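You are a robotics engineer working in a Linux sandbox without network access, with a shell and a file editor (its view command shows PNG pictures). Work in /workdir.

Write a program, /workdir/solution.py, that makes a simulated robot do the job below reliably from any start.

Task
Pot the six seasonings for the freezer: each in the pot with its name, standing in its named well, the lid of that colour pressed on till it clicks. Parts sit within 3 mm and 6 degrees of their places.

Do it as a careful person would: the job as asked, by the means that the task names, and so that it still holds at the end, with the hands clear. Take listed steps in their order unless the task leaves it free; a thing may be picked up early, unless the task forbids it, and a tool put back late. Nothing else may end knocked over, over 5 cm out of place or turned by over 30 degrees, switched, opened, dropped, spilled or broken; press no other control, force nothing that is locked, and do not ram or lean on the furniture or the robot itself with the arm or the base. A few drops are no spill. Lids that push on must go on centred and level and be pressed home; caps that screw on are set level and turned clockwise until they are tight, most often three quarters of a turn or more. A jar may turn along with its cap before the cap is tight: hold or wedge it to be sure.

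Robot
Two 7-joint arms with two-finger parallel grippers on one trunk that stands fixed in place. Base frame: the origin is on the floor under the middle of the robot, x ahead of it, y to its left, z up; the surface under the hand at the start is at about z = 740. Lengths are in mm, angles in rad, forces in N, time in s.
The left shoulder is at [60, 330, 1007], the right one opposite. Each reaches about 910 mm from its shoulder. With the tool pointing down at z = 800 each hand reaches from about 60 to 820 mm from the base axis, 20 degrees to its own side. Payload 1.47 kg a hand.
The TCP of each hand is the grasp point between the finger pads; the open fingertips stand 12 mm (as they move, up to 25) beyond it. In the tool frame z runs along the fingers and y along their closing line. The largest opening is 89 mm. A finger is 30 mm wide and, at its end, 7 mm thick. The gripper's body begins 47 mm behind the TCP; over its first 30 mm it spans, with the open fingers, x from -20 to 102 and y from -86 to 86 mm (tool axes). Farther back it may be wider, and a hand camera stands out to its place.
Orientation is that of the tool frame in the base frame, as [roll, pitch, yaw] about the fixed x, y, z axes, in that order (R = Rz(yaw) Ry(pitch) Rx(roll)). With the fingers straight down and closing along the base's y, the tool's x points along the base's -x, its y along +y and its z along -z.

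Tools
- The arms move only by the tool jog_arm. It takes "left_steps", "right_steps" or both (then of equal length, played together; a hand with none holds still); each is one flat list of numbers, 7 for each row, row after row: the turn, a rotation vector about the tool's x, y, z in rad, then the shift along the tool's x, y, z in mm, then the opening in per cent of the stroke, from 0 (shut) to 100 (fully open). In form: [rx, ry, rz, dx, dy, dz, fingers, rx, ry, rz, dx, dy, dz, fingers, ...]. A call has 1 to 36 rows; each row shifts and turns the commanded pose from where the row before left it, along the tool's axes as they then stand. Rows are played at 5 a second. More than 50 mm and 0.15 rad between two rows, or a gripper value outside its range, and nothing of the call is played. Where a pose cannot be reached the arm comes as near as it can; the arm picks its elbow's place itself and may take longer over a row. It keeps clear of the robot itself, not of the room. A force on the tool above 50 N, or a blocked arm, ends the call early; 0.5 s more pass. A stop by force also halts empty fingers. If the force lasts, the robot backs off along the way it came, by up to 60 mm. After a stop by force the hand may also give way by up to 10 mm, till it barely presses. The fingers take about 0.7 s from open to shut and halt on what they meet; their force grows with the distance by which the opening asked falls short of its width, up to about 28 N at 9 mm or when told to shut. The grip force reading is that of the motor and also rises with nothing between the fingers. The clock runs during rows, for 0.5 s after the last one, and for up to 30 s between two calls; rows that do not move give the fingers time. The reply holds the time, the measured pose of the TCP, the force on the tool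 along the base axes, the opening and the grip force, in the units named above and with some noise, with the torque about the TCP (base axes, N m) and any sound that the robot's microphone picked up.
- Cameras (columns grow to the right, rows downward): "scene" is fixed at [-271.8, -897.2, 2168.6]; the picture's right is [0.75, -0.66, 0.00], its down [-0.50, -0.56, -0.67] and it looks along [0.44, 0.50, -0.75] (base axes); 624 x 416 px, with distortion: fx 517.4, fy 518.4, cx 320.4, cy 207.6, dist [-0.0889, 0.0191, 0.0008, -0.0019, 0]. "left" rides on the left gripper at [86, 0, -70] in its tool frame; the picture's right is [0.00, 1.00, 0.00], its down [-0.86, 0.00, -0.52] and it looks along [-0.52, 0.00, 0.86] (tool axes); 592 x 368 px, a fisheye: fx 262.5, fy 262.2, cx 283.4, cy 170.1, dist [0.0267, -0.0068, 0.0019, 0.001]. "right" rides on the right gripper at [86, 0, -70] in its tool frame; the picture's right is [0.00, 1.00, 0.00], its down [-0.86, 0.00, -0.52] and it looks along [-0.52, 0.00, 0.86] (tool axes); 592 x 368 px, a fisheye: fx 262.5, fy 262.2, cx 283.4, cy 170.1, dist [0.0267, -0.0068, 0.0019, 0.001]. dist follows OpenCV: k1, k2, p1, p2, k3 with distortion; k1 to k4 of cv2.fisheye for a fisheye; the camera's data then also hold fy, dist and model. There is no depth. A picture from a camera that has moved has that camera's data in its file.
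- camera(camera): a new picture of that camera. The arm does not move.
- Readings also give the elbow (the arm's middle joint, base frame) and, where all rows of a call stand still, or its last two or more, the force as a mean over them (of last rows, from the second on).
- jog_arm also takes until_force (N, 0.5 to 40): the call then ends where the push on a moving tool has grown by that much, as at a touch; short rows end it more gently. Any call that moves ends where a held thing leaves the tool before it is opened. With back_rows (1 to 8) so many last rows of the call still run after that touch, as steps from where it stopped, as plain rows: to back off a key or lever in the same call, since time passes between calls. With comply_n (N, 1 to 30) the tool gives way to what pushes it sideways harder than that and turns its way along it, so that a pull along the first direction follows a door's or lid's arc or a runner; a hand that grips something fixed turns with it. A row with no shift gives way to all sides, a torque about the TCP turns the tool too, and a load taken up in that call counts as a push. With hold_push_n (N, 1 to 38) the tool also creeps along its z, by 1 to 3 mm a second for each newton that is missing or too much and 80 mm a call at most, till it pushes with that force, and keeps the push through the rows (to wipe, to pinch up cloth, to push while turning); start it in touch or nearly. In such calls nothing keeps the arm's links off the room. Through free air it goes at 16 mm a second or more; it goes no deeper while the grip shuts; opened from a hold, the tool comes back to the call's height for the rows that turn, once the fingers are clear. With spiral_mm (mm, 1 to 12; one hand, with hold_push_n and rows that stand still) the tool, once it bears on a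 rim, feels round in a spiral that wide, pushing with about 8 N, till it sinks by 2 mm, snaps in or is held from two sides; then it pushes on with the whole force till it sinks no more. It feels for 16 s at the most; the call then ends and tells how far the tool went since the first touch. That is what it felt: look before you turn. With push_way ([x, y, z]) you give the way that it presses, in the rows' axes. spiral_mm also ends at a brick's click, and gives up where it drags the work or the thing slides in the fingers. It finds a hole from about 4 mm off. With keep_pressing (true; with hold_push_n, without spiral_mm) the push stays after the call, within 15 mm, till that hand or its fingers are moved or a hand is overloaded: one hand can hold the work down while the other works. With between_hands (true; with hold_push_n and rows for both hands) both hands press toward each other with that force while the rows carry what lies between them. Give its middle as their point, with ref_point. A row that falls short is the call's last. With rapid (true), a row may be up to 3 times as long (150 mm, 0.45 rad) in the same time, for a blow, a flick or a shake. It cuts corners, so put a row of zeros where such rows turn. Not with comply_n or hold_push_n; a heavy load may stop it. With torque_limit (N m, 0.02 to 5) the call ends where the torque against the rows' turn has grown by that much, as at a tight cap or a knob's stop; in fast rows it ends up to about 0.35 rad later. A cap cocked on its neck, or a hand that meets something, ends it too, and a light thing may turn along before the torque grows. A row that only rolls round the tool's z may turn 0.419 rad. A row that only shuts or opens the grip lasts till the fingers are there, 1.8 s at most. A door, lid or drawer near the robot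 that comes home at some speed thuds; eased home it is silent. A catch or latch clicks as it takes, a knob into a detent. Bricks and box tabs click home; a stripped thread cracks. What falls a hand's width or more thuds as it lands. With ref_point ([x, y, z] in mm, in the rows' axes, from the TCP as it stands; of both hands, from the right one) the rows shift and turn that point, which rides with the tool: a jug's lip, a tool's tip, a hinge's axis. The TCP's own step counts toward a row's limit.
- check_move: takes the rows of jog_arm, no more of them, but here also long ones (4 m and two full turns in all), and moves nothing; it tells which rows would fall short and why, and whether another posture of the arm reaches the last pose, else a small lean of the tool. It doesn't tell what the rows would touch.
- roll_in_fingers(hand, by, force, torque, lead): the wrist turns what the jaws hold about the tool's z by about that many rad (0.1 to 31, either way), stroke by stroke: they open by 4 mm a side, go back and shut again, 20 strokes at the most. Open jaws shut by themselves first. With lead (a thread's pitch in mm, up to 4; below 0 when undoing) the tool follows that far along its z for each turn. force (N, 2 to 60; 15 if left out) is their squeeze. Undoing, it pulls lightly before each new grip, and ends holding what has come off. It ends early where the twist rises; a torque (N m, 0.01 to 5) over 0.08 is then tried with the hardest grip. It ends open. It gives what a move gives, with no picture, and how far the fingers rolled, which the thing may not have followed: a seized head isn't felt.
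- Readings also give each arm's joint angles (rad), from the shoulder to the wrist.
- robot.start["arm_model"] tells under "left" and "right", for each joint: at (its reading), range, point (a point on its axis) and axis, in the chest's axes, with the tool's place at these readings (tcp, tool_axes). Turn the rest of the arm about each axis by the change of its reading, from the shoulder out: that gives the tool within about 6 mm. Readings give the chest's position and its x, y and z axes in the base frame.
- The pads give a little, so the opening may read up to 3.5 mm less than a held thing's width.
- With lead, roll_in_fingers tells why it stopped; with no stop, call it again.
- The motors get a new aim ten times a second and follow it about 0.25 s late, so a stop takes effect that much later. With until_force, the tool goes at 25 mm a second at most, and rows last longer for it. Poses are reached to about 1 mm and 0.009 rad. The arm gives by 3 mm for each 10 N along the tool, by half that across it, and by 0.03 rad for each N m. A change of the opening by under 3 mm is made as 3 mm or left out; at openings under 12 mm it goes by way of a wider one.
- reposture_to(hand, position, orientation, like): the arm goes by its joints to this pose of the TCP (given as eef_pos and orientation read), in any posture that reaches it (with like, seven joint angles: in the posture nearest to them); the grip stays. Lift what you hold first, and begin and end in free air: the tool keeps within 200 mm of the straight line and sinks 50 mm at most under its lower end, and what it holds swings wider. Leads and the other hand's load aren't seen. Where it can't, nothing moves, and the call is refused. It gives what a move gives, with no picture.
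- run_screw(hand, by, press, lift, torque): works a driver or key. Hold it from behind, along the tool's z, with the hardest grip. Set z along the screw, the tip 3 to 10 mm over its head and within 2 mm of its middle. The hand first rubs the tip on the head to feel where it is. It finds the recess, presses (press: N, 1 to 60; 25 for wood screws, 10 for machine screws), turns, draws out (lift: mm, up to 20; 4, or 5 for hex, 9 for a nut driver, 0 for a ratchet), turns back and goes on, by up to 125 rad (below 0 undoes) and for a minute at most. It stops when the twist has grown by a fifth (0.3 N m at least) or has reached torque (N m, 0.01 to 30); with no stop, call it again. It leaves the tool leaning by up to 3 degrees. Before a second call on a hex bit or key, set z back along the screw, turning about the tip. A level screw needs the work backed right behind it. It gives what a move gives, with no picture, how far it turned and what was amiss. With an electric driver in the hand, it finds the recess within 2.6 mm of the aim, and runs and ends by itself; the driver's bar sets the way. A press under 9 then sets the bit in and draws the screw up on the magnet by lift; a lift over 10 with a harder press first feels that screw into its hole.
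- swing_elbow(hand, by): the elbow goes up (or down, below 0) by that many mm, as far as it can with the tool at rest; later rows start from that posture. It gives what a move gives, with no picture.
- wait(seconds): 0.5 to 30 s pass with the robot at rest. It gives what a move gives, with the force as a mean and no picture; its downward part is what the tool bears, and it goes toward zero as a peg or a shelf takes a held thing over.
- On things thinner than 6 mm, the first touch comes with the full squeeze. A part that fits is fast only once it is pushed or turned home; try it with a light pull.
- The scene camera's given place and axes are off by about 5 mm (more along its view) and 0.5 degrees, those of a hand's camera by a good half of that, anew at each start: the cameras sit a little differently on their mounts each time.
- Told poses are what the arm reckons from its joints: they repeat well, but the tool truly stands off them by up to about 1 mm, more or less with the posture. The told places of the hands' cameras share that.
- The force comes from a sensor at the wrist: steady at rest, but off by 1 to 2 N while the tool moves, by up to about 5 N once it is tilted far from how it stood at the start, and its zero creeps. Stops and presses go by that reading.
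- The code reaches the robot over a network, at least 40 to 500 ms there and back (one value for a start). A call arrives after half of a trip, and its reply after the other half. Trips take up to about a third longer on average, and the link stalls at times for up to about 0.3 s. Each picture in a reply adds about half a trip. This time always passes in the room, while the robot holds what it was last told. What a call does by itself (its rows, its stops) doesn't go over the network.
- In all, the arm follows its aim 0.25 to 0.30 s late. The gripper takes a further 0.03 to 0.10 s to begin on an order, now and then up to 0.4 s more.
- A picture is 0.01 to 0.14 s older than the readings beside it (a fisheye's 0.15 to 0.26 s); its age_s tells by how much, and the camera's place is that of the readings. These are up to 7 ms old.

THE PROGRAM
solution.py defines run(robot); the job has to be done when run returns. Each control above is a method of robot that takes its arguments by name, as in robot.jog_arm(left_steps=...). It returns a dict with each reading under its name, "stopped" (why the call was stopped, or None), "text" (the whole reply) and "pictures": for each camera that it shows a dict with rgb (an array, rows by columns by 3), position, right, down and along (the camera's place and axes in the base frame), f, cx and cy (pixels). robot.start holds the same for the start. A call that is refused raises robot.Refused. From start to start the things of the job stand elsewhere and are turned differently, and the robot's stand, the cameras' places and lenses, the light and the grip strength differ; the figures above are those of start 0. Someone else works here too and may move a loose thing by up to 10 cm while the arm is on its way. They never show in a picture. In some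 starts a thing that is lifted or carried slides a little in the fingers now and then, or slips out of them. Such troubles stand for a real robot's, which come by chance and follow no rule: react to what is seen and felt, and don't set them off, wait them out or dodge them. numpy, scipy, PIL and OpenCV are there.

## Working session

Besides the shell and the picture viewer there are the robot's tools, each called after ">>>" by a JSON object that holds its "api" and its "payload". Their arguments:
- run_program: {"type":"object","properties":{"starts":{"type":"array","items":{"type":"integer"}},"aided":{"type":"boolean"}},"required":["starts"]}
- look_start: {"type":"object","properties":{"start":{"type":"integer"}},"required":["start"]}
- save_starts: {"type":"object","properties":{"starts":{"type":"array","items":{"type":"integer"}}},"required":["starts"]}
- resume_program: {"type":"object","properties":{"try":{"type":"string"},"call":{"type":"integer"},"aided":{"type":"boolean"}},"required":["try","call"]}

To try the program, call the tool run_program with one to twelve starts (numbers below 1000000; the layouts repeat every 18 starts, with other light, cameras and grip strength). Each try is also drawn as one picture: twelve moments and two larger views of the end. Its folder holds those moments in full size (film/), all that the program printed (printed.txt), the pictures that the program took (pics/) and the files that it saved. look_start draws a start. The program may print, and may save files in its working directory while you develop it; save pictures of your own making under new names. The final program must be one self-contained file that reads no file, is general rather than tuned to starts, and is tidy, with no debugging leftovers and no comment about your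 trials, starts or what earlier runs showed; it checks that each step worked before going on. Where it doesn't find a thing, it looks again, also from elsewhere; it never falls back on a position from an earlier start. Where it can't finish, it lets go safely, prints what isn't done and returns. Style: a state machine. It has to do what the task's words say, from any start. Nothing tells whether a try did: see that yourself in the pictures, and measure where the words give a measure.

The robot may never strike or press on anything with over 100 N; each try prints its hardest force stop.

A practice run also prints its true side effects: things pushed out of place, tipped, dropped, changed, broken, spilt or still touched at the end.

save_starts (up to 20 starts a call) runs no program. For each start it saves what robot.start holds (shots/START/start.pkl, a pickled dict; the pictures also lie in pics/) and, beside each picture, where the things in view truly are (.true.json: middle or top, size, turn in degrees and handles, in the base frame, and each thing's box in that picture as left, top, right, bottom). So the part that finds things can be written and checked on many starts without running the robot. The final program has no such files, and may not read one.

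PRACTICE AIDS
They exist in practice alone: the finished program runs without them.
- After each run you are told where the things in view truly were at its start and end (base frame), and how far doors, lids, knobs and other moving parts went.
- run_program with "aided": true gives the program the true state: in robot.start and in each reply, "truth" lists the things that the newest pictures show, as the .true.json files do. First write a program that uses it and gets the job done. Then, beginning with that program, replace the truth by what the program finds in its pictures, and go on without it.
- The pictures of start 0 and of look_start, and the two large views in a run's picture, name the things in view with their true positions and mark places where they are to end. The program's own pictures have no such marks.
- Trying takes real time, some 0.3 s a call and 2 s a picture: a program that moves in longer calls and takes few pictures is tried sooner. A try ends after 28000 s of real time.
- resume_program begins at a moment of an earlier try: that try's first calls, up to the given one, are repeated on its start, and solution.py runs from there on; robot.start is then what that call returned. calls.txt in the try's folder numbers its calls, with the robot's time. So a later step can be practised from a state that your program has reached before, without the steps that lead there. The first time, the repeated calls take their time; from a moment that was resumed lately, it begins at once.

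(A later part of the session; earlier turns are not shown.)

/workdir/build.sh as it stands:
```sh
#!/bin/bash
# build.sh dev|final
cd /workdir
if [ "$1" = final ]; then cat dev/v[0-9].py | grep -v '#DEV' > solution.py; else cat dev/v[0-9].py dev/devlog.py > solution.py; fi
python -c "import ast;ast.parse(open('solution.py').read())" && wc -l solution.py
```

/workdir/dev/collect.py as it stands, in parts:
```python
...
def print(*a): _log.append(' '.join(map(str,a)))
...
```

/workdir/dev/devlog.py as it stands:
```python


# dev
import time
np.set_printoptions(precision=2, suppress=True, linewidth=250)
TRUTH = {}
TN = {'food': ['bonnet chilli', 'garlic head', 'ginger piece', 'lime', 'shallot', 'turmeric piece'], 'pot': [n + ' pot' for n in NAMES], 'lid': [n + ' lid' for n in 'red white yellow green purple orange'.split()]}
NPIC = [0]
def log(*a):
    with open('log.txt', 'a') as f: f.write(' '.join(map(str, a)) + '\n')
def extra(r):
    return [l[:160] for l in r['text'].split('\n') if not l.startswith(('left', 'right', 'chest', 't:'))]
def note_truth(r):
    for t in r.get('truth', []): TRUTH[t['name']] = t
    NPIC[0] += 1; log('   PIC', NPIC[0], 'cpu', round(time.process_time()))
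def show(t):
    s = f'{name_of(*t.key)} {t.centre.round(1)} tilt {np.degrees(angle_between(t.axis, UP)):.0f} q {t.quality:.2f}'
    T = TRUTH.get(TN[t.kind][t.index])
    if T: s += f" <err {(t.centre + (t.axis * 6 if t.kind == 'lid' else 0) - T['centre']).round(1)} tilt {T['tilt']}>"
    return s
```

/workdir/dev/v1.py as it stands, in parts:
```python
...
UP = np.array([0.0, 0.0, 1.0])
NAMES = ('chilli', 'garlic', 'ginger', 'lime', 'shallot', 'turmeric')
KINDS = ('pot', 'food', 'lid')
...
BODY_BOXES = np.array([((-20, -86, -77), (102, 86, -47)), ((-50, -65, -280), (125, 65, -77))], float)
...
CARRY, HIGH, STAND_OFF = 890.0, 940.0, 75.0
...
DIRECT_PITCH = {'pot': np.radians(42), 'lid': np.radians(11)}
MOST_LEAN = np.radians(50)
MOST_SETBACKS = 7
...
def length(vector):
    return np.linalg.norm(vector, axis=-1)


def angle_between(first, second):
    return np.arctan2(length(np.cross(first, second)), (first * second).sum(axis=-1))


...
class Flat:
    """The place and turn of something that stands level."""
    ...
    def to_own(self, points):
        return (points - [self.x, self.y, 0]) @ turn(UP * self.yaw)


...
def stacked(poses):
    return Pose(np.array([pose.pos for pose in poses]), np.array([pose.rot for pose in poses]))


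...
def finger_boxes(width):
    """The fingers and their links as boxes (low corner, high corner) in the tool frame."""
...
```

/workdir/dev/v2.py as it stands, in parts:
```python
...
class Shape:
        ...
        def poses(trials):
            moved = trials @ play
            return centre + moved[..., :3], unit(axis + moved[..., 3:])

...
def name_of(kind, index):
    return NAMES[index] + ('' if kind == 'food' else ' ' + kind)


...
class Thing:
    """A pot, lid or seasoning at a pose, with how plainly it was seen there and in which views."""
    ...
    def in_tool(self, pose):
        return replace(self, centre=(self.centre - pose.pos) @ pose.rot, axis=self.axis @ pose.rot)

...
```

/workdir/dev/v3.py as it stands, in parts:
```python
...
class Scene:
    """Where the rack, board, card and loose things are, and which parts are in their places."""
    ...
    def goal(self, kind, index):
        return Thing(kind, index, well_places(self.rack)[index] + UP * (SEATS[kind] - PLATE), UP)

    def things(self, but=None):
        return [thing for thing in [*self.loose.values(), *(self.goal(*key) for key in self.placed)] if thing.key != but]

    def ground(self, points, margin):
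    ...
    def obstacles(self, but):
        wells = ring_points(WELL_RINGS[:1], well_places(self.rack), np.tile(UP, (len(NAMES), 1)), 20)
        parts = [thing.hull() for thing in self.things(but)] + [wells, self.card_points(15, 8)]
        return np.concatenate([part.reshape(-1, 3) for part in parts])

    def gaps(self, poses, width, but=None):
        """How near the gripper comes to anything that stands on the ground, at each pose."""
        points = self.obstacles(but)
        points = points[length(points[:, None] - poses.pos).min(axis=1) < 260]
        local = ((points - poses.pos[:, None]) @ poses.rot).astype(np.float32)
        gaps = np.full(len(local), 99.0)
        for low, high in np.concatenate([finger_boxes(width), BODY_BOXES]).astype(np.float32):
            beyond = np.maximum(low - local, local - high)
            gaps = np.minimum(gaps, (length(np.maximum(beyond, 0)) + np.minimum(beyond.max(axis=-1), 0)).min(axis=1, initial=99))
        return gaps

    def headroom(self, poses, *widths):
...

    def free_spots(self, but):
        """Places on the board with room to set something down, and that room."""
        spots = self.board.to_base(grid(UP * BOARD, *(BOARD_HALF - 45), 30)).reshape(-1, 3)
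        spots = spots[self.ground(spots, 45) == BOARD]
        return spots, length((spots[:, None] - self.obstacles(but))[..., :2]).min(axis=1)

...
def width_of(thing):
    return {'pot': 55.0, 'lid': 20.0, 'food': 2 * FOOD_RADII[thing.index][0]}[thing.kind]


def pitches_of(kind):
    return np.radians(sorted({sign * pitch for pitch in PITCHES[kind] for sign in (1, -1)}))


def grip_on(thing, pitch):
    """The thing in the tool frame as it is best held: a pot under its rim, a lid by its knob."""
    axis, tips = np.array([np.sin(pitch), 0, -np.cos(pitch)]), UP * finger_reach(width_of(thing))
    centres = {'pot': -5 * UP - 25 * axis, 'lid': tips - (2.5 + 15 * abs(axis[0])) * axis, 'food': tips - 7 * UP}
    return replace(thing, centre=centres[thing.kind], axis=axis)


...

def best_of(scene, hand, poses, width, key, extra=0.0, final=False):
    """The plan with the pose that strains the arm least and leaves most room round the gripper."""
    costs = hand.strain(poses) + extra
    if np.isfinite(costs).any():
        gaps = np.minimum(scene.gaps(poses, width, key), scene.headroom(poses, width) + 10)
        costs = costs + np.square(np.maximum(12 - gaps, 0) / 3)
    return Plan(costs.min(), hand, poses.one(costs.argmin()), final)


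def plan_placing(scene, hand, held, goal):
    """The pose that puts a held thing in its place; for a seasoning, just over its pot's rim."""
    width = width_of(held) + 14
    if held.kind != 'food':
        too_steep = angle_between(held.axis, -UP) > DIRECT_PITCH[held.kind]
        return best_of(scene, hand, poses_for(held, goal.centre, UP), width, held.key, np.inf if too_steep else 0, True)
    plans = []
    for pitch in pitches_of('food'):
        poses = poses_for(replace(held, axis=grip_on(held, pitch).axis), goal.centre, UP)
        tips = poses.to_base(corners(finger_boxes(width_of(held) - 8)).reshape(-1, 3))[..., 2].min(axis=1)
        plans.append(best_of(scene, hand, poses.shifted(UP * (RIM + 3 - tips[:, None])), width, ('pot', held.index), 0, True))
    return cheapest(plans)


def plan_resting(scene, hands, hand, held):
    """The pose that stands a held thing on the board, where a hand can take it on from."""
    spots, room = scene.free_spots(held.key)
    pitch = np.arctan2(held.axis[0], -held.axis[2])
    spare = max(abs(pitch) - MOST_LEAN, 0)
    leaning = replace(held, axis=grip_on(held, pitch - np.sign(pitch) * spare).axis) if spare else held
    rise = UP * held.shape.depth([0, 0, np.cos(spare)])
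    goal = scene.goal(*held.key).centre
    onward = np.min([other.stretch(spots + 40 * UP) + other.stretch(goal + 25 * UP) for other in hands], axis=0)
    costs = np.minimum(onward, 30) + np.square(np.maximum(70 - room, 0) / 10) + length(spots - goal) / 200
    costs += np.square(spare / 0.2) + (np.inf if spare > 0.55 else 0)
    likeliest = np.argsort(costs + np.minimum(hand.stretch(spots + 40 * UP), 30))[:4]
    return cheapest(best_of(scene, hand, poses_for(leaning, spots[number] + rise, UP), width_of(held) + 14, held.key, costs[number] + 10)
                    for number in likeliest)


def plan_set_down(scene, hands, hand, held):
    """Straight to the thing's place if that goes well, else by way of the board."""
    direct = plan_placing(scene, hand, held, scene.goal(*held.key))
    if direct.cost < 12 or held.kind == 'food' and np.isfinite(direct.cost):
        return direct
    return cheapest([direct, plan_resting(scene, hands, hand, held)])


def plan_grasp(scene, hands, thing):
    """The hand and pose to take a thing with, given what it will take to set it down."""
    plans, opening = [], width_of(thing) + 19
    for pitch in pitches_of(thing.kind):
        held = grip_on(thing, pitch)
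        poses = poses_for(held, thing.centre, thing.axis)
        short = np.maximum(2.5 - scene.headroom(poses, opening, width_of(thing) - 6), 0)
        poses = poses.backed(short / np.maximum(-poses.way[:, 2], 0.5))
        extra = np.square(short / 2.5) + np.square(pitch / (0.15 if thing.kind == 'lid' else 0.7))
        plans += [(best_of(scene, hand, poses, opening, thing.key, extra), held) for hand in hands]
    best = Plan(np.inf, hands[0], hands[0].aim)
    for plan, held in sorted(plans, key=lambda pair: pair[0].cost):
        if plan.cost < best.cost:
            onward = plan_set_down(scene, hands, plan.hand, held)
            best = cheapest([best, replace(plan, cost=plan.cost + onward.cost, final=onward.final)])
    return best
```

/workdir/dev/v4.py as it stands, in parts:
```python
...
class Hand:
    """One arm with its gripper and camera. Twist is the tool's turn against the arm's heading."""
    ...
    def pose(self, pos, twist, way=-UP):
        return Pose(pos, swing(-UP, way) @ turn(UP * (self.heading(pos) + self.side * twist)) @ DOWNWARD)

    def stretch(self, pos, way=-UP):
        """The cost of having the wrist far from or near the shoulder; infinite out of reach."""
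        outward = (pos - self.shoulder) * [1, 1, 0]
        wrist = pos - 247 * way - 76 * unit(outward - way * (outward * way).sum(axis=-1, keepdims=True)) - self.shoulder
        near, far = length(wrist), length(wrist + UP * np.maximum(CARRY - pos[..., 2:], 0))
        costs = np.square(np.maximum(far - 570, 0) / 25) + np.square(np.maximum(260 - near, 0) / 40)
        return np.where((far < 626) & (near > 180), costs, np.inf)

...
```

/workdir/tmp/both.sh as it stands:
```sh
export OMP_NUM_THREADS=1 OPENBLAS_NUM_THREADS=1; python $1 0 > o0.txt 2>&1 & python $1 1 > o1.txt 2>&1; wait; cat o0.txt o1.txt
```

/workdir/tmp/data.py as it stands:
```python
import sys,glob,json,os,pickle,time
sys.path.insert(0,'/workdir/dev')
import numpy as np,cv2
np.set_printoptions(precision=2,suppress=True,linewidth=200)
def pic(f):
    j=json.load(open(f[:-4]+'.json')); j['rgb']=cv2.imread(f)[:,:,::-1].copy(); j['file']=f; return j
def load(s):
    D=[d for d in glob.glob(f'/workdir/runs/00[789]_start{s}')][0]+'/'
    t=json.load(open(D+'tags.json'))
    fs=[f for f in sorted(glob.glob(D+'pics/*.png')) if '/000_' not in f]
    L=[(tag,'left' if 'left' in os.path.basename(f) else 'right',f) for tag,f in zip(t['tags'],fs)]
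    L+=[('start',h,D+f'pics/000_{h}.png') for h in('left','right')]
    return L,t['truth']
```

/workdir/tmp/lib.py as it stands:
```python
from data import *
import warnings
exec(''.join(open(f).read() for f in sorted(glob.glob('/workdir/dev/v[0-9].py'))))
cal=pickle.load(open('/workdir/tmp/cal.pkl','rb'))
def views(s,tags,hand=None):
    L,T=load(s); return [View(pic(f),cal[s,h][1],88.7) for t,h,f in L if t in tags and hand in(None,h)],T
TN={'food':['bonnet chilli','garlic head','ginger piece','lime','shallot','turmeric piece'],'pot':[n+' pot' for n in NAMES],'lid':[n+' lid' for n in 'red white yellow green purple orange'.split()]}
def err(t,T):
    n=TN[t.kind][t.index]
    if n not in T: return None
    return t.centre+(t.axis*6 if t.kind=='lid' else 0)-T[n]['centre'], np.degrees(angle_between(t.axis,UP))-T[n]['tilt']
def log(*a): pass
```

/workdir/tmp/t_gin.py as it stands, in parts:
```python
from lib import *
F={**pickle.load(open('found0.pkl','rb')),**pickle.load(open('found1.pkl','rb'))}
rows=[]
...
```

```bash
cd /workdir/tmp; cat > t_plan.py <<'E'
from lib import *
F={**pickle.load(open('found0.pkl','rb')),**pickle.load(open('found1.pkl','rb'))}
class R: start=pickle.load(open('/workdir/shots/0/start.pkl','rb'))
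for s in range(int(sys.argv[1]),18,2):
    f=F[s]; sc=Scene(Flat(**f['rack']),Flat(**f['board']),f['card'] and Flat(**f['card'])); sc.loose={k:Thing(**v) for k,v in f['got'].items()}
    hands=[Hand(R,'left'),Hand(R,'right')]
    for h in hands: h.aim=h.rest
    line=f'{s}:'; t0=time.time()
    for kind in KINDS:
        while True:
            due=[k for k in sc.loose if k[0]==kind]
            if not due: break
            P={k:plan_grasp(sc,hands,sc.loose[k]) for k in due}; k=min(P,key=lambda k:P[k].cost); p=P[k]; th=sc.loose.pop(k)
            held=th.in_tool(p.pose); gap=sc.gaps(stacked([p.pose]),width_of(th)+19)[0]; p.hand.aim=p.pose
            if kind=='food': held=replace(held)
            q=plan_set_down(sc,hands,p.hand,held); p.hand.aim=q.pose
            lean=lambda p:round(np.degrees(angle_between(p.pose.way,-UP)))
            if p.cost>5 or not q.final or gap<6: line+=f'\n    {name_of(*k)} {th.centre.round()} tilt {np.degrees(angle_between(th.axis,UP)):.0f} {p.hand.name} cost {p.cost:.1f} gap {gap:.0f} lean {lean(p)} pitch {np.degrees(angle_between(held.axis,-UP)):.0f} -> {"" if q.final else "RELAY "+str(q.pose.pos.round())} {q.cost:.1f} lean {lean(q)}'
            sc.placed.add(k)
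        line+=''
    print(f'{time.time()-t0:.0f}s',line,flush=True)
E
time bash both.sh t_plan.py
```

```text
34s 0:
    lime lid [ 639. -377.  755.] tilt 1 right cost 5.2 gap 50 lean 1 pitch 0 ->  5.2 lean 0
    turmeric lid [ 563. -149.  760.] tilt 1 right cost 5.1 gap 17 lean 1 pitch 0 ->  5.1 lean 0
    garlic lid [ 708. -283.  758.] tilt 2 right cost 5.2 gap 13 lean 2 pitch 0 ->  5.1 lean 0
    chilli lid [ 527. -337.  759.] tilt 3 right cost 6.2 gap 65 lean 7 pitch 8 ->  5.2 lean 8
    shallot lid [ 432. -396.  758.] tilt 25 right cost 6.3 gap 67 lean 25 pitch 0 ->  5.1 lean 0
    ginger lid [ 382. -287.  759.] tilt 29 left cost 7.0 gap 99 lean 29 pitch 0 ->  5.2 lean 0
34s 2:
    turmeric [ 720. -286.  752.] tilt 0 right cost 17.5 gap 22 lean 0 pitch 0 ->  0.0 lean 0
    turmeric lid [ 674. -380.  761.] tilt 1 right cost 5.2 gap 66 lean 1 pitch 0 ->  5.2 lean 0
    chilli lid [ 557. -457.  760.] tilt 3 right cost 5.3 gap 40 lean 3 pitch 0 ->  5.3 lean 0
    lime lid [ 467. -417.  760.] tilt 3 right cost 5.4 gap 40 lean 3 pitch 0 ->  5.3 lean 0
    garlic lid [ 676. -154.  761.] tilt 5 right cost 6.2 gap 14 lean 8 pitch 8 ->  5.2 lean 8
    ginger lid [ 376. -249.  758.] tilt 28 left cost 6.6 gap 80 lean 28 pitch 0 ->  5.1 lean 0
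    shallot lid [ 369. -434.  757.] tilt 22 right cost 10.0 gap 99 lean 14 pitch 8 ->  5.0 lean 8
41s 4:
    lime lid [ 580. -455.  760.] tilt 0 right cost 5.1 gap 55 lean 0 pitch 0 ->  5.1 lean 0
    chilli lid [ 384. -370.  760.] tilt 1 right cost 5.2 gap 35 lean 1 pitch 0 ->  5.1 lean 0
    turmeric lid [ 476. -358.  760.] tilt 0 right cost 5.3 gap 44 lean 0 pitch 0 ->  5.3 lean 0
    garlic lid [ 476. -511.  757.] tilt 21 right cost 5.9 gap 84 lean 21 pitch 0 ->  5.1 lean 0
    ginger lid [ 370. -257.  760.] tilt 1 left cost 6.3 gap 19 lean 7 pitch 8 ->  5.0 lean 8
    shallot lid [ 327. -450.  756.] tilt 23 right cost 18.2 gap 99 lean 13 pitch 16 -> RELAY [375. 116. 791.] 11.5 lean 16
38s 6:
    turmeric [704. -14. 753.] tilt 0 right cost 23.3 gap 26 lean 12 pitch 12 ->  0.0 lean 0
    lime lid [ 643. -320.  756.] tilt 2 right cost 5.2 gap 81 lean 2 pitch 0 ->  5.1 lean 0
    shallot lid [ 388. -363.  760.] tilt 1 right cost 5.1 gap 46 lean 1 pitch 0 ->  5.1 lean 0
    garlic lid [ 500. -308.  760.] tilt 2 right cost 5.1 gap 40 lean 2 pitch 0 ->  5.1 lean 0
    turmeric lid [ 530. -216.  760.] tilt 1 right cost 5.1 gap 28 lean 1 pitch 0 ->  5.1 lean 0
    ginger lid [676. -97. 759.] tilt 3 right cost 5.5 gap 45 lean 3 pitch 0 ->  5.1 lean 0
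    chilli lid [ 357. -264.  759.] tilt 28 left cost 6.6 gap 99 lean 28 pitch 0 ->  5.1 lean 0
35s 8:
    turmeric [765. -46. 750.] tilt 0 right cost 21.9 gap 16 lean 36 pitch 36 ->  0.0 lean 0
    turmeric lid [ 562. -203.  760.] tilt 1 right cost 5.2 gap 20 lean 1 pitch 0 ->  5.2 lean 0
    garlic lid [ 553. -440.  754.] tilt 15 right cost 5.5 gap 80 lean 15 pitch 0 ->  5.1 lean 0
    ginger lid [ 720. -300.  760.] tilt 2 right cost 6.0 gap 57 lean 2 pitch 0 ->  5.1 lean 0
    chilli lid [ 481. -176.  760.] tilt 1 left cost 6.0 gap 28 lean 8 pitch 8 ->  5.0 lean 8
    lime lid [ 709. -142.  761.] tilt 6 right cost 6.2 gap 67 lean 8 pitch 8 ->  5.1 lean 8
    shallot lid [ 418. -399.  757.] tilt 27 right cost 8.3 gap 99 lean 19 pitch 8 ->  5.0 lean 8
29s 10:
    turmeric [742.  36. 760.] tilt 0 left cost 8.6 gap 44 lean 12 pitch 12 ->  0.0 lean 0
    turmeric lid [ 589. -129.  760.] tilt 1 right cost 5.1 gap 18 lean 1 pitch 0 ->  5.1 lean 0
    ginger lid [ 491. -205.  760.] tilt 1 right cost 5.1 gap 56 lean 1 pitch 0 ->  5.1 lean 0
    shallot lid [ 473. -355.  756.] tilt 15 right cost 5.6 gap 52 lean 15 pitch 0 ->  5.1 lean 0
    lime lid [ 671. -238.  760.] tilt 1 right cost 6.3 gap 37 lean 9 pitch 8 ->  5.3 lean 8
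    garlic lid [ 594. -349.  756.] tilt 22 right cost 6.6 gap 99 lean 15 pitch 8 ->  5.4 lean 8
    chilli lid [ 762. -226.  756.] tilt 22 right cost 30.0 gap 54 lean 11 pitch 33 -> RELAY [ 488. -118.  792.] 13.7 lean 33
41s 12:
    lime lid [ 567. -246.  760.] tilt 1 right cost 5.2 gap 60 lean 1 pitch 0 ->  5.2 lean 0
    shallot lid [ 456. -371.  761.] tilt 2 right cost 5.1 gap 39 lean 2 pitch 0 ->  5.1 lean 0
    garlic lid [ 555. -356.  761.] tilt 1 right cost 5.2 gap 68 lean 1 pitch 0 ->  5.2 lean 0
    ginger lid [ 434. -152.  760.] tilt 1 right cost 5.2 gap 17 lean 1 pitch 0 ->  5.2 lean 0
    turmeric lid [681. -68. 763.] tilt 3 right cost 6.7 gap 13 lean 8 pitch 8 ->  5.1 lean 8
    chilli lid [ 406. -272.  760.] tilt 2 left cost 6.9 gap 99 lean 9 pitch 8 ->  5.2 lean 8
38s 14:
    garlic pot [353. 399. 774.] tilt 29 left cost 6.5 gap 99 lean 7 pitch 25 ->  3.2 lean 25
    turmeric [699. -54. 759.] tilt 0 right cost 5.3 gap 12 lean 12 pitch 12 ->  0.0 lean 0
    garlic [ 718. -155.  756.] tilt 0 right cost 9.1 gap 19 lean 0 pitch 0 ->  0.0 lean 0
    shallot lid [ 628. -304.  760.] tilt 1 right cost 5.2 gap 56 lean 1 pitch 0 ->  5.2 lean 0
    turmeric lid [ 581. -213.  760.] tilt 0 right cost 5.1 gap 23 lean 0 pitch 0 ->  5.1 lean 0
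    ginger lid [ 395. -197.  760.] tilt 1 right cost 5.1 gap 34 lean 1 pitch 0 ->  5.1 lean 0
    lime lid [ 383. -424.  751.] tilt 7 right cost 5.3 gap 56 lean 7 pitch 0 ->  5.1 lean 0
    chilli lid [ 426. -306.  760.] tilt 1 right cost 5.9 gap 91 lean 1 pitch 0 ->  5.9 lean 0
    garlic lid [ 527. -408.  756.] tilt 20 right cost 5.9 gap 99 lean 20 pitch 0 ->  5.1 lean 0
37s 16:
    lime lid [ 470. -405.  760.] tilt 1 right cost 5.2 gap 48 lean 1 pitch 0 ->  5.2 lean 0
    shallot lid [ 340. -488.  761.] tilt 2 right cost 5.2 gap 38 lean 2 pitch 0 ->  5.1 lean 0
    garlic lid [ 450. -515.  761.] tilt 0 right cost 5.1 gap 58 lean 0 pitch 0 ->  5.1 lean 0
    ginger lid [ 562. -419.  761.] tilt 1 right cost 5.1 gap 49 lean 1 pitch 0 ->  5.1 lean 0
    chilli lid [ 330. -392.  760.] tilt 1 right cost 6.4 gap 75 lean 9 pitch 8 ->  5.1 lean 8
    turmeric lid [ 657. -403.  759.] tilt 25 right cost 15.5 gap 11 lean 9 pitch 16 -> RELAY [ 449. -299.  791.] 11.3 lean 16
36s 1:
    ginger lid [ 572. -307.  760.] tilt 0 right cost 5.2 gap 34 lean 0 pitch 0 ->  5.2 lean 0
    turmeric lid [ 639. -420.  759.] tilt 2 right cost 5.1 gap 43 lean 2 pitch 0 ->  5.1 lean 0
    chilli lid [ 490. -534.  750.] tilt 6 right cost 5.2 gap 27 lean 6 pitch 0 ->  5.1 lean 0
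    garlic lid [ 575. -520.  757.] tilt 17 right cost 5.7 gap 99 lean 17 pitch 0 ->  5.1 lean 0
    shallot lid [ 392. -482.  758.] tilt 26 right cost 7.8 gap 35 lean 19 pitch 8 ->  5.0 lean 8
    lime lid [ 381. -390.  755.] tilt 18 right cost 7.9 gap 99 lean 11 pitch 8 ->  5.0 lean 8
42s 3:
    garlic lid [ 413. -171.  761.] tilt 1 right cost 5.1 gap 15 lean 1 pitch 0 ->  5.1 lean 0
    turmeric lid [ 616. -270.  761.] tilt 1 right cost 5.1 gap 48 lean 1 pitch 0 ->  5.1 lean 0
    chilli lid [ 527. -347.  760.] tilt 2 right cost 5.1 gap 75 lean 2 pitch 0 ->  5.1 lean 0
    shallot lid [ 513. -167.  760.] tilt 1 right cost 5.1 gap 18 lean 1 pitch 0 ->  5.1 lean 0
    ginger lid [ 323. -160.  760.] tilt 1 left cost 5.2 gap 47 lean 1 pitch 0 ->  5.2 lean 0
    lime lid [ 398. -426.  751.] tilt 8 right cost 5.2 gap 99 lean 8 pitch 0 ->  5.1 lean 0
40s 5:
    turmeric [724. 203. 751.] tilt 0 left cost 20.9 gap 31 lean 0 pitch 0 ->  0.0 lean 0
    ginger lid [410. -55. 760.] tilt 1 right cost 5.1 gap 14 lean 1 pitch 0 ->  5.1 lean 0
    shallot lid [ 487. -276.  760.] tilt 2 right cost 5.1 gap 27 lean 2 pitch 0 ->  5.1 lean 0
    turmeric lid [576. -69. 761.] tilt 1 right cost 5.6 gap 14 lean 1 pitch 0 ->  5.2 lean 0
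    chilli lid [ 477. -194.  760.] tilt 1 left cost 6.1 gap 47 lean 8 pitch 8 ->  5.1 lean 8
    garlic lid [ 693. -210.  761.] tilt 1 right cost 6.2 gap 12 lean 9 pitch 8 ->  5.2 lean 8
    lime lid [ 581. -175.  760.] tilt 1 right cost 6.0 gap 99 lean 7 pitch 8 ->  5.0 lean 8
42s 7:
    lime pot [343. 295. 767.] tilt 86 right cost 16.1 gap 99 lean 48 pitch 38 ->  3.4 lean 38
    ginger lid [ 421. -220.  761.] tilt 2 right cost 5.2 gap 20 lean 2 pitch 0 ->  5.2 lean 0
    turmeric lid [ 574. -190.  761.] tilt 1 right cost 5.1 gap 18 lean 1 pitch 0 ->  5.1 lean 0
    garlic lid [ 553. -280.  761.] tilt 2 right cost 5.1 gap 51 lean 2 pitch 0 ->  5.1 lean 0
    shallot lid [ 643. -354.  760.] tilt 1 right cost 5.1 gap 45 lean 1 pitch 0 ->  5.1 lean 0
    lime lid [ 484. -455.  755.] tilt 13 right cost 5.5 gap 81 lean 13 pitch 0 ->  5.1 lean 0
    chilli lid [ 456. -336.  761.] tilt 1 right cost 5.7 gap 99 lean 1 pitch 0 ->  5.7 lean 0
44s 9:
    garlic lid [ 509. -234.  761.] tilt 2 right cost 5.1 gap 47 lean 2 pitch 0 ->  5.1 lean 0
    turmeric lid [ 432. -183.  760.] tilt 1 right cost 5.1 gap 36 lean 1 pitch 0 ->  5.1 lean 0
    ginger lid [ 333. -118.  761.] tilt 1 right cost 5.1 gap 17 lean 1 pitch 0 ->  5.1 lean 0
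    chilli lid [ 331. -206.  760.] tilt 0 left cost 5.1 gap 77 lean 0 pitch 0 ->  5.1 lean 0
    lime lid [586. -49. 762.] tilt 5 right cost 5.2 gap 33 lean 5 pitch 0 ->  5.1 lean 0
    shallot lid [ 359. -361.  754.] tilt 14 right cost 5.8 gap 99 lean 14 pitch 0 ->  5.1 lean 0
42s 11:
    turmeric lid [ 511. -184.  761.] tilt 2 right cost 5.1 gap 27 lean 2 pitch 0 ->  5.1 lean 0
    garlic lid [ 630. -308.  761.] tilt 2 right cost 5.1 gap 52 lean 2 pitch 0 ->  5.1 lean 0
    shallot lid [ 399. -337.  761.] tilt 1 right cost 5.1 gap 54 lean 1 pitch 0 ->  5.1 lean 0
    lime lid [ 519. -334.  761.] tilt 2 right cost 5.1 gap 66 lean 2 pitch 0 ->  5.1 lean 0
    ginger lid [ 431. -134.  761.] tilt 3 right cost 5.2 gap 15 lean 3 pitch 0 ->  5.1 lean 0
    chilli lid [ 434. -222.  760.] tilt 2 left cost 6.2 gap 99 lean 10 pitch 8 ->  5.2 lean 8
38s 13:
    turmeric [743.  -3. 750.] tilt 0 right cost 5.6 gap 25 lean 24 pitch 24 ->  0.0 lean 0
    lime lid [ 571. -281.  760.] tilt 2 right cost 5.1 gap 40 lean 2 pitch 0 ->  5.1 lean 0
    turmeric lid [ 565. -184.  760.] tilt 2 right cost 5.2 gap 16 lean 2 pitch 0 ->  5.1 lean 0
    garlic lid [ 504. -434.  751.] tilt 6 right cost 5.2 gap 42 lean 6 pitch 0 ->  5.1 lean 0
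    ginger lid [ 407. -185.  760.] tilt 1 left cost 5.2 gap 50 lean 1 pitch 0 ->  5.2 lean 0
    chilli lid [ 421. -278.  760.] tilt 1 right cost 5.3 gap 52 lean 1 pitch 0 ->  5.3 lean 0
    shallot lid [ 406. -416.  757.] tilt 24 right cost 6.2 gap 99 lean 24 pitch 0 ->  5.1 lean 0
38s 15:
    lime lid [ 464. -219.  760.] tilt 1 right cost 5.2 gap 50 lean 1 pitch 0 ->  5.2 lean 0
    shallot lid [ 560. -266.  759.] tilt 2 right cost 5.1 gap 74 lean 2 pitch 0 ->  5.1 lean 0
    turmeric lid [ 373. -117.  760.] tilt 1 right cost 5.1 gap 17 lean 1 pitch 0 ->  5.1 lean 0
    garlic lid [ 335. -248.  760.] tilt 1 left cost 5.3 gap 57 lean 1 pitch 0 ->  5.2 lean 0
    chilli lid [ 495. -383.  749.] tilt 2 right cost 5.9 gap 41 lean 2 pitch 0 ->  5.9 lean 0
    ginger lid [ 393. -357.  758.] tilt 26 right cost 6.4 gap 99 lean 26 pitch 0 ->  5.1 lean 0
38s 17:
    turmeric lid [ 564. -124.  759.] tilt 1 right cost 5.1 gap 17 lean 1 pitch 0 ->  5.1 lean 0
    ginger lid [ 371. -170.  761.] tilt 1 right cost 5.1 gap 63 lean 1 pitch 0 ->  5.1 lean 0
    lime lid [ 664. -242.  759.] tilt 2 right cost 5.2 gap 36 lean 2 pitch 0 ->  5.1 lean 0
    shallot lid [ 354. -373.  750.] tilt 2 right cost 5.7 gap 86 lean 2 pitch 0 ->  5.1 lean 0
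    garlic lid [ 547. -356.  757.] tilt 20 right cost 5.9 gap 97 lean 20 pitch 0 ->  5.1 lean 0
    chilli lid [ 496. -225.  760.] tilt 1 right cost 7.1 gap 81 lean 9 pitch 8 ->  6.1 lean 8
real	6m1.325s
user	11m16.764s
sys	0m9.482s
```

```bash
cd /workdir/tmp; cat > t_x.py <<'E'
from lib import *
F={**pickle.load(open('found0.pkl','rb')),**pickle.load(open('found1.pkl','rb'))}
for s in range(18):
    f=F[s]; b=Flat(**f['board']); L,T=load(s)
    for i in range(6):
        t=Thing(**f['got']['food',i]); o=b.to_own(t.centre); tr=T[TN['food'][i]]
        if o[0]>160: print(s,NAMES[i],o.round(),'true z',tr['centre'][2],tr['tilt'],tr['size'],(t.centre-tr['centre']).round(1))
E
python t_x.py
```

```text
1 garlic [209.  45. 758.] true z 752.0 131 [35.0, 35.0, 34.0] [-2.1  0.4  5.5]
1 turmeric [161.  -5. 760.] true z 760.0 4 [30.0, 32.0, 17.0] [0.8 1.  0.3]
2 turmeric [ 176. -247.  752.] true z 751.0 33 [30.0, 32.0, 17.0] [-0.4 -2.   0.7]
5 chilli [222. 143. 754.] true z 753.0 178 [34.0, 34.0, 27.0] [-0.2 -0.8  0.9]
5 turmeric [177.  71. 751.] true z 751.0 34 [30.0, 32.0, 17.0] [-0.3 -0.3  0.2]
6 chilli [189. 157. 757.] true z 754.0 56 [34.0, 34.0, 27.0] [-0.7  0.2  2.9]
6 turmeric [176. -63. 753.] true z 752.0 44 [30.0, 32.0, 17.0] [ 0.9 -0.7  1. ]
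8 turmeric [179. -55. 750.] true z 748.0 4 [30.0, 32.0, 17.0] [0.9 1.6 2.4]
13 garlic [ 182. -150.  756.] true z 758.0 20 [35.0, 35.0, 34.0] [-1.3 -2.3 -2.5]
13 turmeric [209. -25. 750.] true z 748.0 166 [30.0, 32.0, 17.0] [-1.   0.3  2.4]
14 garlic [ 178. -193.  756.] true z 758.0 42 [35.0, 35.0, 34.0] [-4.2 -2.  -1.8]
14 turmeric [161. -92. 759.] true z 760.0 5 [30.0, 32.0, 17.0] [ 1.4 -0.2 -0.5]
16 garlic [160. -84. 767.] true z 769.0 0 [35.0, 35.0, 34.0] [ 0.7  0.3 -1.9]
```

```bash
cd /workdir; python - <<'E'
s=open('dev/v3.py').read()
def rep(a,b,n=1):
    global s
    assert s.count(a)>=1,a
    s=s.replace(a,b)
rep('''    def things(self, but=None):
        return [thing for thing in [*self.loose.values(), *(self.goal(*key) for key in self.placed)] if thing.key != but]
''','''    def things(self, but=()):
        return [thing for thing in [*self.loose.values(), *(self.goal(*key) for key in self.placed)] if thing.key not in but]
''')
rep('''    def gaps(self, poses, width, but=None):
        """How near the gripper comes to anything that stands on the ground, at each pose."""
        points = self.obstacles(but)
        points = points[length(points[:, None] - poses.pos).min(axis=1) < 260]
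        local = ((points - poses.pos[:, None]) @ poses.rot).astype(np.float32)
        gaps = np.full(len(local), 99.0)
        for low, high in np.concatenate([finger_boxes(width), BODY_BOXES]).astype(np.float32):
            beyond = np.maximum(low - local, local - high)
            gaps = np.minimum(gaps, (length(np.maximum(beyond, 0)) + np.minimum(beyond.max(axis=-1), 0)).min(axis=1, initial=99))
        return gaps
''','''    def gaps(self, poses, width, but=()):
        """How near the gripper comes to anything that stands on the ground, at each pose."""
        points = self.obstacles(but)
        points = points[((points > poses.pos.min(axis=0) - 220) & (points < poses.pos.max(axis=0) + 220)).all(axis=1)]
        local = np.moveaxis((points - poses.pos[:, None]) @ poses.rot, -1, 0).astype(np.float32, order='C')
        local[1] = np.abs(local[1])
        gaps = np.full(len(poses.pos), 99.0)
        for low, high in np.concatenate([finger_boxes(width)[::2], BODY_BOXES]).astype(np.float32)[..., None, None]:
            beyond = np.maximum(low - local, local - high)
            apart = np.sqrt(np.square(np.maximum(beyond, 0)).sum(axis=0)) + np.minimum(beyond.max(axis=0), 0)
            gaps = np.minimum(gaps, apart.min(axis=1, initial=99))
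        return gaps
''')
rep('''    def free_spots(self, but):''','''    def free_spots(self, key):''')
rep('''self.obstacles(but))[..., :2]).min(axis=1)''','''self.obstacles([key]))[..., :2]).min(axis=1)''')
rep('''def grip_on(thing, pitch):''','''def grip_on(thing, pitch, aside=0.0):''')
rep('''    return replace(thing, centre=centres[thing.kind], axis=axis)''','''    return replace(thing, centre=centres[thing.kind] + [aside, 0, 0], axis=axis)''')
rep('''def best_of(scene, hand, poses, width, key, extra=0.0, final=False):''','''def best_of(scene, hand, poses, width, but, extra=0.0, final=False):''')
rep('''scene.gaps(poses, width, key)''','''scene.gaps(poses, width, but)''')
rep('''    width = width_of(held) + 14
    if held.kind''','''    width, own = width_of(held) + 15, [held.key, ('pot', held.index)]
    if held.kind''')
rep('''width, held.key, np.inf if too_steep else 0, True)''','''width, own, np.inf if too_steep else 0, True)''')
rep('''width, ('pot', held.index), 0, True))''','''width, own, 0, True))''')
rep('''width_of(held) + 14, held.key, costs[number] + 10)''','''width_of(held) + 15, [held.key], costs[number] + 10)''')
rep('''    for pitch in pitches_of(thing.kind):
        held = grip_on(thing, pitch)
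''','''    for pitch, aside in itertools.product(pitches_of(thing.kind), (0, -8, 8) if thing.kind == 'food' else (0,)):
        held = grip_on(thing, pitch, aside)
''')
rep('''        extra = np.square(short / 2.5) + np.square(pitch / (0.15 if thing.kind == 'lid' else 0.7))
        plans += [(best_of(scene, hand, poses, opening, thing.key, extra), held) for hand in hands]''','''        extra = np.square(short / 2) + np.square(pitch / (0.1 if thing.kind == 'lid' else 0.7)) + abs(aside) / 2
        plans += [(best_of(scene, hand, poses, opening, [thing.key], extra), held) for hand in hands]''')
open('dev/v3.py','w').write(s)
E
cd tmp; sed -i 's/if p.cost>5 or/if p.cost>3.5 or/' t_plan.py; sed -i 's/-> {"" if q.final/hold {held.centre.round()} -> {"" if q.final/' t_plan.py; time bash both.sh t_plan.py
```

```text
17s 0:
15s 2:
    turmeric [ 720. -286.  752.] tilt 0 right cost 4.8 gap 17 lean 12 pitch 12 hold [-8.  0. 18.] ->  0.0 lean 0
    shallot lid [ 369. -434.  757.] tilt 22 right cost 5.6 gap 99 lean 15 pitch 8 hold [ 1.  0. 29.] ->  0.2 lean 8
25s 4:
    shallot lid [ 327. -450.  756.] tilt 23 right cost 22.2 gap 99 lean 13 pitch 16 hold [ 2.  0. 31.] -> RELAY [375. 116. 791.] 11.5 lean 16
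23s 6:
    turmeric pot [348. 366. 773.] tilt 27 right cost 4.1 gap 99 lean 29 pitch 12 hold [-5. -0. 19.] ->  0.6 lean 12
    turmeric [704. -14. 753.] tilt 0 left cost 5.7 gap 12 lean 24 pitch 24 hold [-8. -0. 18.] ->  0.0 lean 0
16s 8:
    ginger [694.  77. 761.] tilt 0 left cost 3.8 gap 12 lean 12 pitch 12 hold [ 0. -0. 21.] ->  0.3 lean 12
    turmeric [765. -46. 750.] tilt 0 right cost 8.3 gap 27 lean 24 pitch 24 hold [-8.  0. 19.] ->  0.0 lean 0
    shallot lid [ 418. -399.  757.] tilt 27 right cost 4.5 gap 99 lean 19 pitch 8 hold [ 1. -0. 29.] ->  0.1 lean 8
15s 10:
    turmeric [742.  36. 760.] tilt 0 left cost 9.9 gap 30 lean 24 pitch 24 hold [-8.  0. 22.] ->  0.0 lean 0
    chilli lid [ 762. -226.  756.] tilt 22 right cost 48.4 gap 54 lean 11 pitch 33 hold [-6. -0. 34.] -> RELAY [ 488. -118.  792.] 13.7 lean 33
20s 12:
    turmeric [695.  36. 760.] tilt 0 left cost 6.7 gap 27 lean 12 pitch 12 hold [-0. -0. 23.] ->  0.0 lean 0
18s 14:
    garlic pot [353. 399. 774.] tilt 29 left cost 6.1 gap 99 lean 7 pitch 25 hold [11.  0. 18.] ->  2.8 lean 25
    garlic [ 718. -155.  756.] tilt 0 right cost 5.2 gap 11 lean 12 pitch 12 hold [-8.  0. 17.] ->  0.0 lean 0
    turmeric [699. -54. 759.] tilt 0 right cost 7.2 gap 26 lean 12 pitch 12 hold [ 0.  0. 23.] ->  0.0 lean 0
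22s 16:
    turmeric lid [ 657. -403.  759.] tilt 25 right cost 19.8 gap 11 lean 9 pitch 16 hold [-2. -0. 31.] -> RELAY [ 449. -299.  791.] 11.3 lean 16
16s 1:
    ginger [654.  -3. 760.] tilt 0 right cost 4.1 gap 37 lean 0 pitch 0 hold [ 0.  0. 19.] ->  0.0 lean 0
    turmeric [708. -73. 760.] tilt 0 right cost 5.3 gap 46 lean 12 pitch 12 hold [ 0.  0. 22.] ->  0.0 lean 0
    shallot lid [ 392. -482.  758.] tilt 26 right cost 3.8 gap 35 lean 19 pitch 8 hold [ 1. -0. 29.] ->  0.1 lean 8
    lime lid [ 381. -390.  755.] tilt 18 right cost 4.1 gap 99 lean 11 pitch 8 hold [ 1.  0. 29.] ->  0.2 lean 8
18s 3:
22s 5:
    turmeric pot [362. 399. 773.] tilt 23 left cost 3.5 gap 71 lean 2 pitch 25 hold [11. -0. 18.] ->  2.4 lean 25
    turmeric [724. 203. 751.] tilt 0 left cost 4.5 gap 59 lean 12 pitch 12 hold [-8. -0. 18.] ->  0.0 lean 0
24s 7:
    lime pot [343. 295. 767.] tilt 86 right cost 18.7 gap 99 lean 48 pitch 38 hold [15. -0. 23.] ->  3.4 lean 38
18s 9:
19s 11:
    turmeric [685.  26. 760.] tilt 0 left cost 5.5 gap 23 lean 12 pitch 12 hold [-0.  0. 22.] ->  0.0 lean 0
18s 13:
    turmeric [743.  -3. 750.] tilt 0 right cost 7.0 gap 24 lean 24 pitch 24 hold [-8. -0. 19.] ->  0.0 lean 0
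22s 15:
18s 17:
real	2m55.882s
user	5m44.006s
sys	0m1.557s
```

```bash
cd /workdir; python - <<'E'
s=open('dev/v4.py').read()
a='''        near, far = length(wrist), length(wrist + UP * np.maximum(CARRY - pos[..., 2:], 0))
        costs = np.square(np.maximum(far - 570, 0) / 25) + np.square(np.maximum(260 - near, 0) / 40)
'''
b='''        near = np.minimum(length(wrist), length((wrist + [0, 2 * self.shoulder[1], 0])[..., :2]) - 30)
        far = length(wrist + UP * np.maximum(CARRY - pos[..., 2:], 0))
        costs = np.square(np.maximum(far - 570, 0) / 25) + np.square(np.maximum(260 - near, 0) / 40)
'''
assert a in s
s=s.replace(a,b).replace('''"""The cost of having the wrist far from or near the shoulder; infinite out of reach."""''','''"""The cost of having the wrist far out, or close to either shoulder; infinite out of reach."""''')
open('dev/v4.py','w').write(s)
E
sed -i 's/MOST_LEAN = np.radians(50)/MOST_LEAN = np.radians(55)/' dev/v1.py; sed -i 's/spare > 0.55/spare > 0.6/' dev/v3.py; ./build.sh dev
```

```text
1289 solution.py
```

>>> {"api": "run_program", "payload": {"starts": [0], "aided": true}}

```text
start 0: the program ran to its end; ended at 860 s after 743 calls; force stops 0; side effects: none; picture: runs/010_start0/film.png
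truly, at the start (base frame, mm): cold rack middle [486.0, 43.0, 768.0], turned -88.0 degrees; chilli pot middle [651.0, 393.0, 777.0], turned 115.0 degrees; garlic head middle [693.0, -41.0, 769.0], turned -105.0 degrees; ginger pot middle [434.0, 461.0, 777.0], turned 81.0 degrees; garlic pot middle [527.0, 488.0, 773.0], turned 81.0 degrees; ginger piece middle [650.0, 120.0, 761.0], turned -37.0 degrees; lime pot middle [382.0, 273.0, 777.0], turned -155.0 degrees; shallot pot middle [529.0, 242.0, 777.0], turned 22.0 degrees; bonnet chilli middle [693.0, 255.0, 766.0], turned 27.0 degrees; shallot middle [651.0, 197.0, 768.0], turned 11.0 degrees; turmeric pot middle [466.0, 335.0, 777.0], turned 173.0 degrees; turmeric piece middle [528.0, -232.0, 760.0], turned 125.0 degrees; lime middle [660.0, -184.0, 769.0], turned -12.0 degrees; red lid middle [528.0, -335.0, 766.0], turned -146.0 degrees; yellow lid middle [379.0, -285.0, 764.0], turned 170.0 degrees; green lid middle [637.0, -373.0, 766.0], turned 158.0 degrees
truly, at the end (base frame, mm): cold rack middle [487.0, 44.0, 768.0], turned -88.0 degrees; chilli pot middle [537.0, 134.0, 793.0], turned 89.0 degrees; ginger pot middle [543.0, -42.0, 793.0], turned 18.0 degrees; garlic pot middle [539.0, 46.0, 793.0], turned 22.0 degrees; lime pot middle [443.0, 130.0, 793.0], turned -153.0 degrees; shallot pot middle [446.0, 43.0, 793.0], turned -8.0 degrees; bonnet chilli middle [540.0, 138.0, 786.0], turned 14.0 degrees; shallot middle [442.0, 46.0, 788.0], turned -25.0 degrees; turmeric pot middle [449.0, -45.0, 793.0], turned 144.0 degrees; turmeric piece middle [446.0, -46.0, 780.0], turned 119.0 degrees; lime middle [441.0, 130.0, 788.0], turned 18.0 degrees; red lid middle [448.0, -166.0, 787.0],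 turned 5.0 degrees; yellow lid middle [543.0, -42.0, 826.0], turned -160.0 degrees; green lid middle [443.0, 130.0, 826.0], turned -141.0 degrees; white lid middle [539.0, 46.0, 826.0], turned -120.0 degrees; purple lid middle [446.0, 43.0, 826.0], turned 50.0 degrees
turmeric lid: the lid did not click
turmeric lid: the lid did not click
turmeric lid: the lid did not click
turmeric lid: the lid did not click
lime lid: the lid did not click
lime lid: the lid did not click
chilli lid: it found no way there; nothing moved
chilli lid: it found no way there; nothing moved
chilli lid: it found no way there; nothing moved
chilli lid: it came down on an edge
chilli lid: the lid did not click
chilli lid: the lid did not click
chilli lid: the lid did not click
ginger lid: it came down on an edge
ginger lid: it came down on an edge
Not in place: chilli lid, turmeric lid
```

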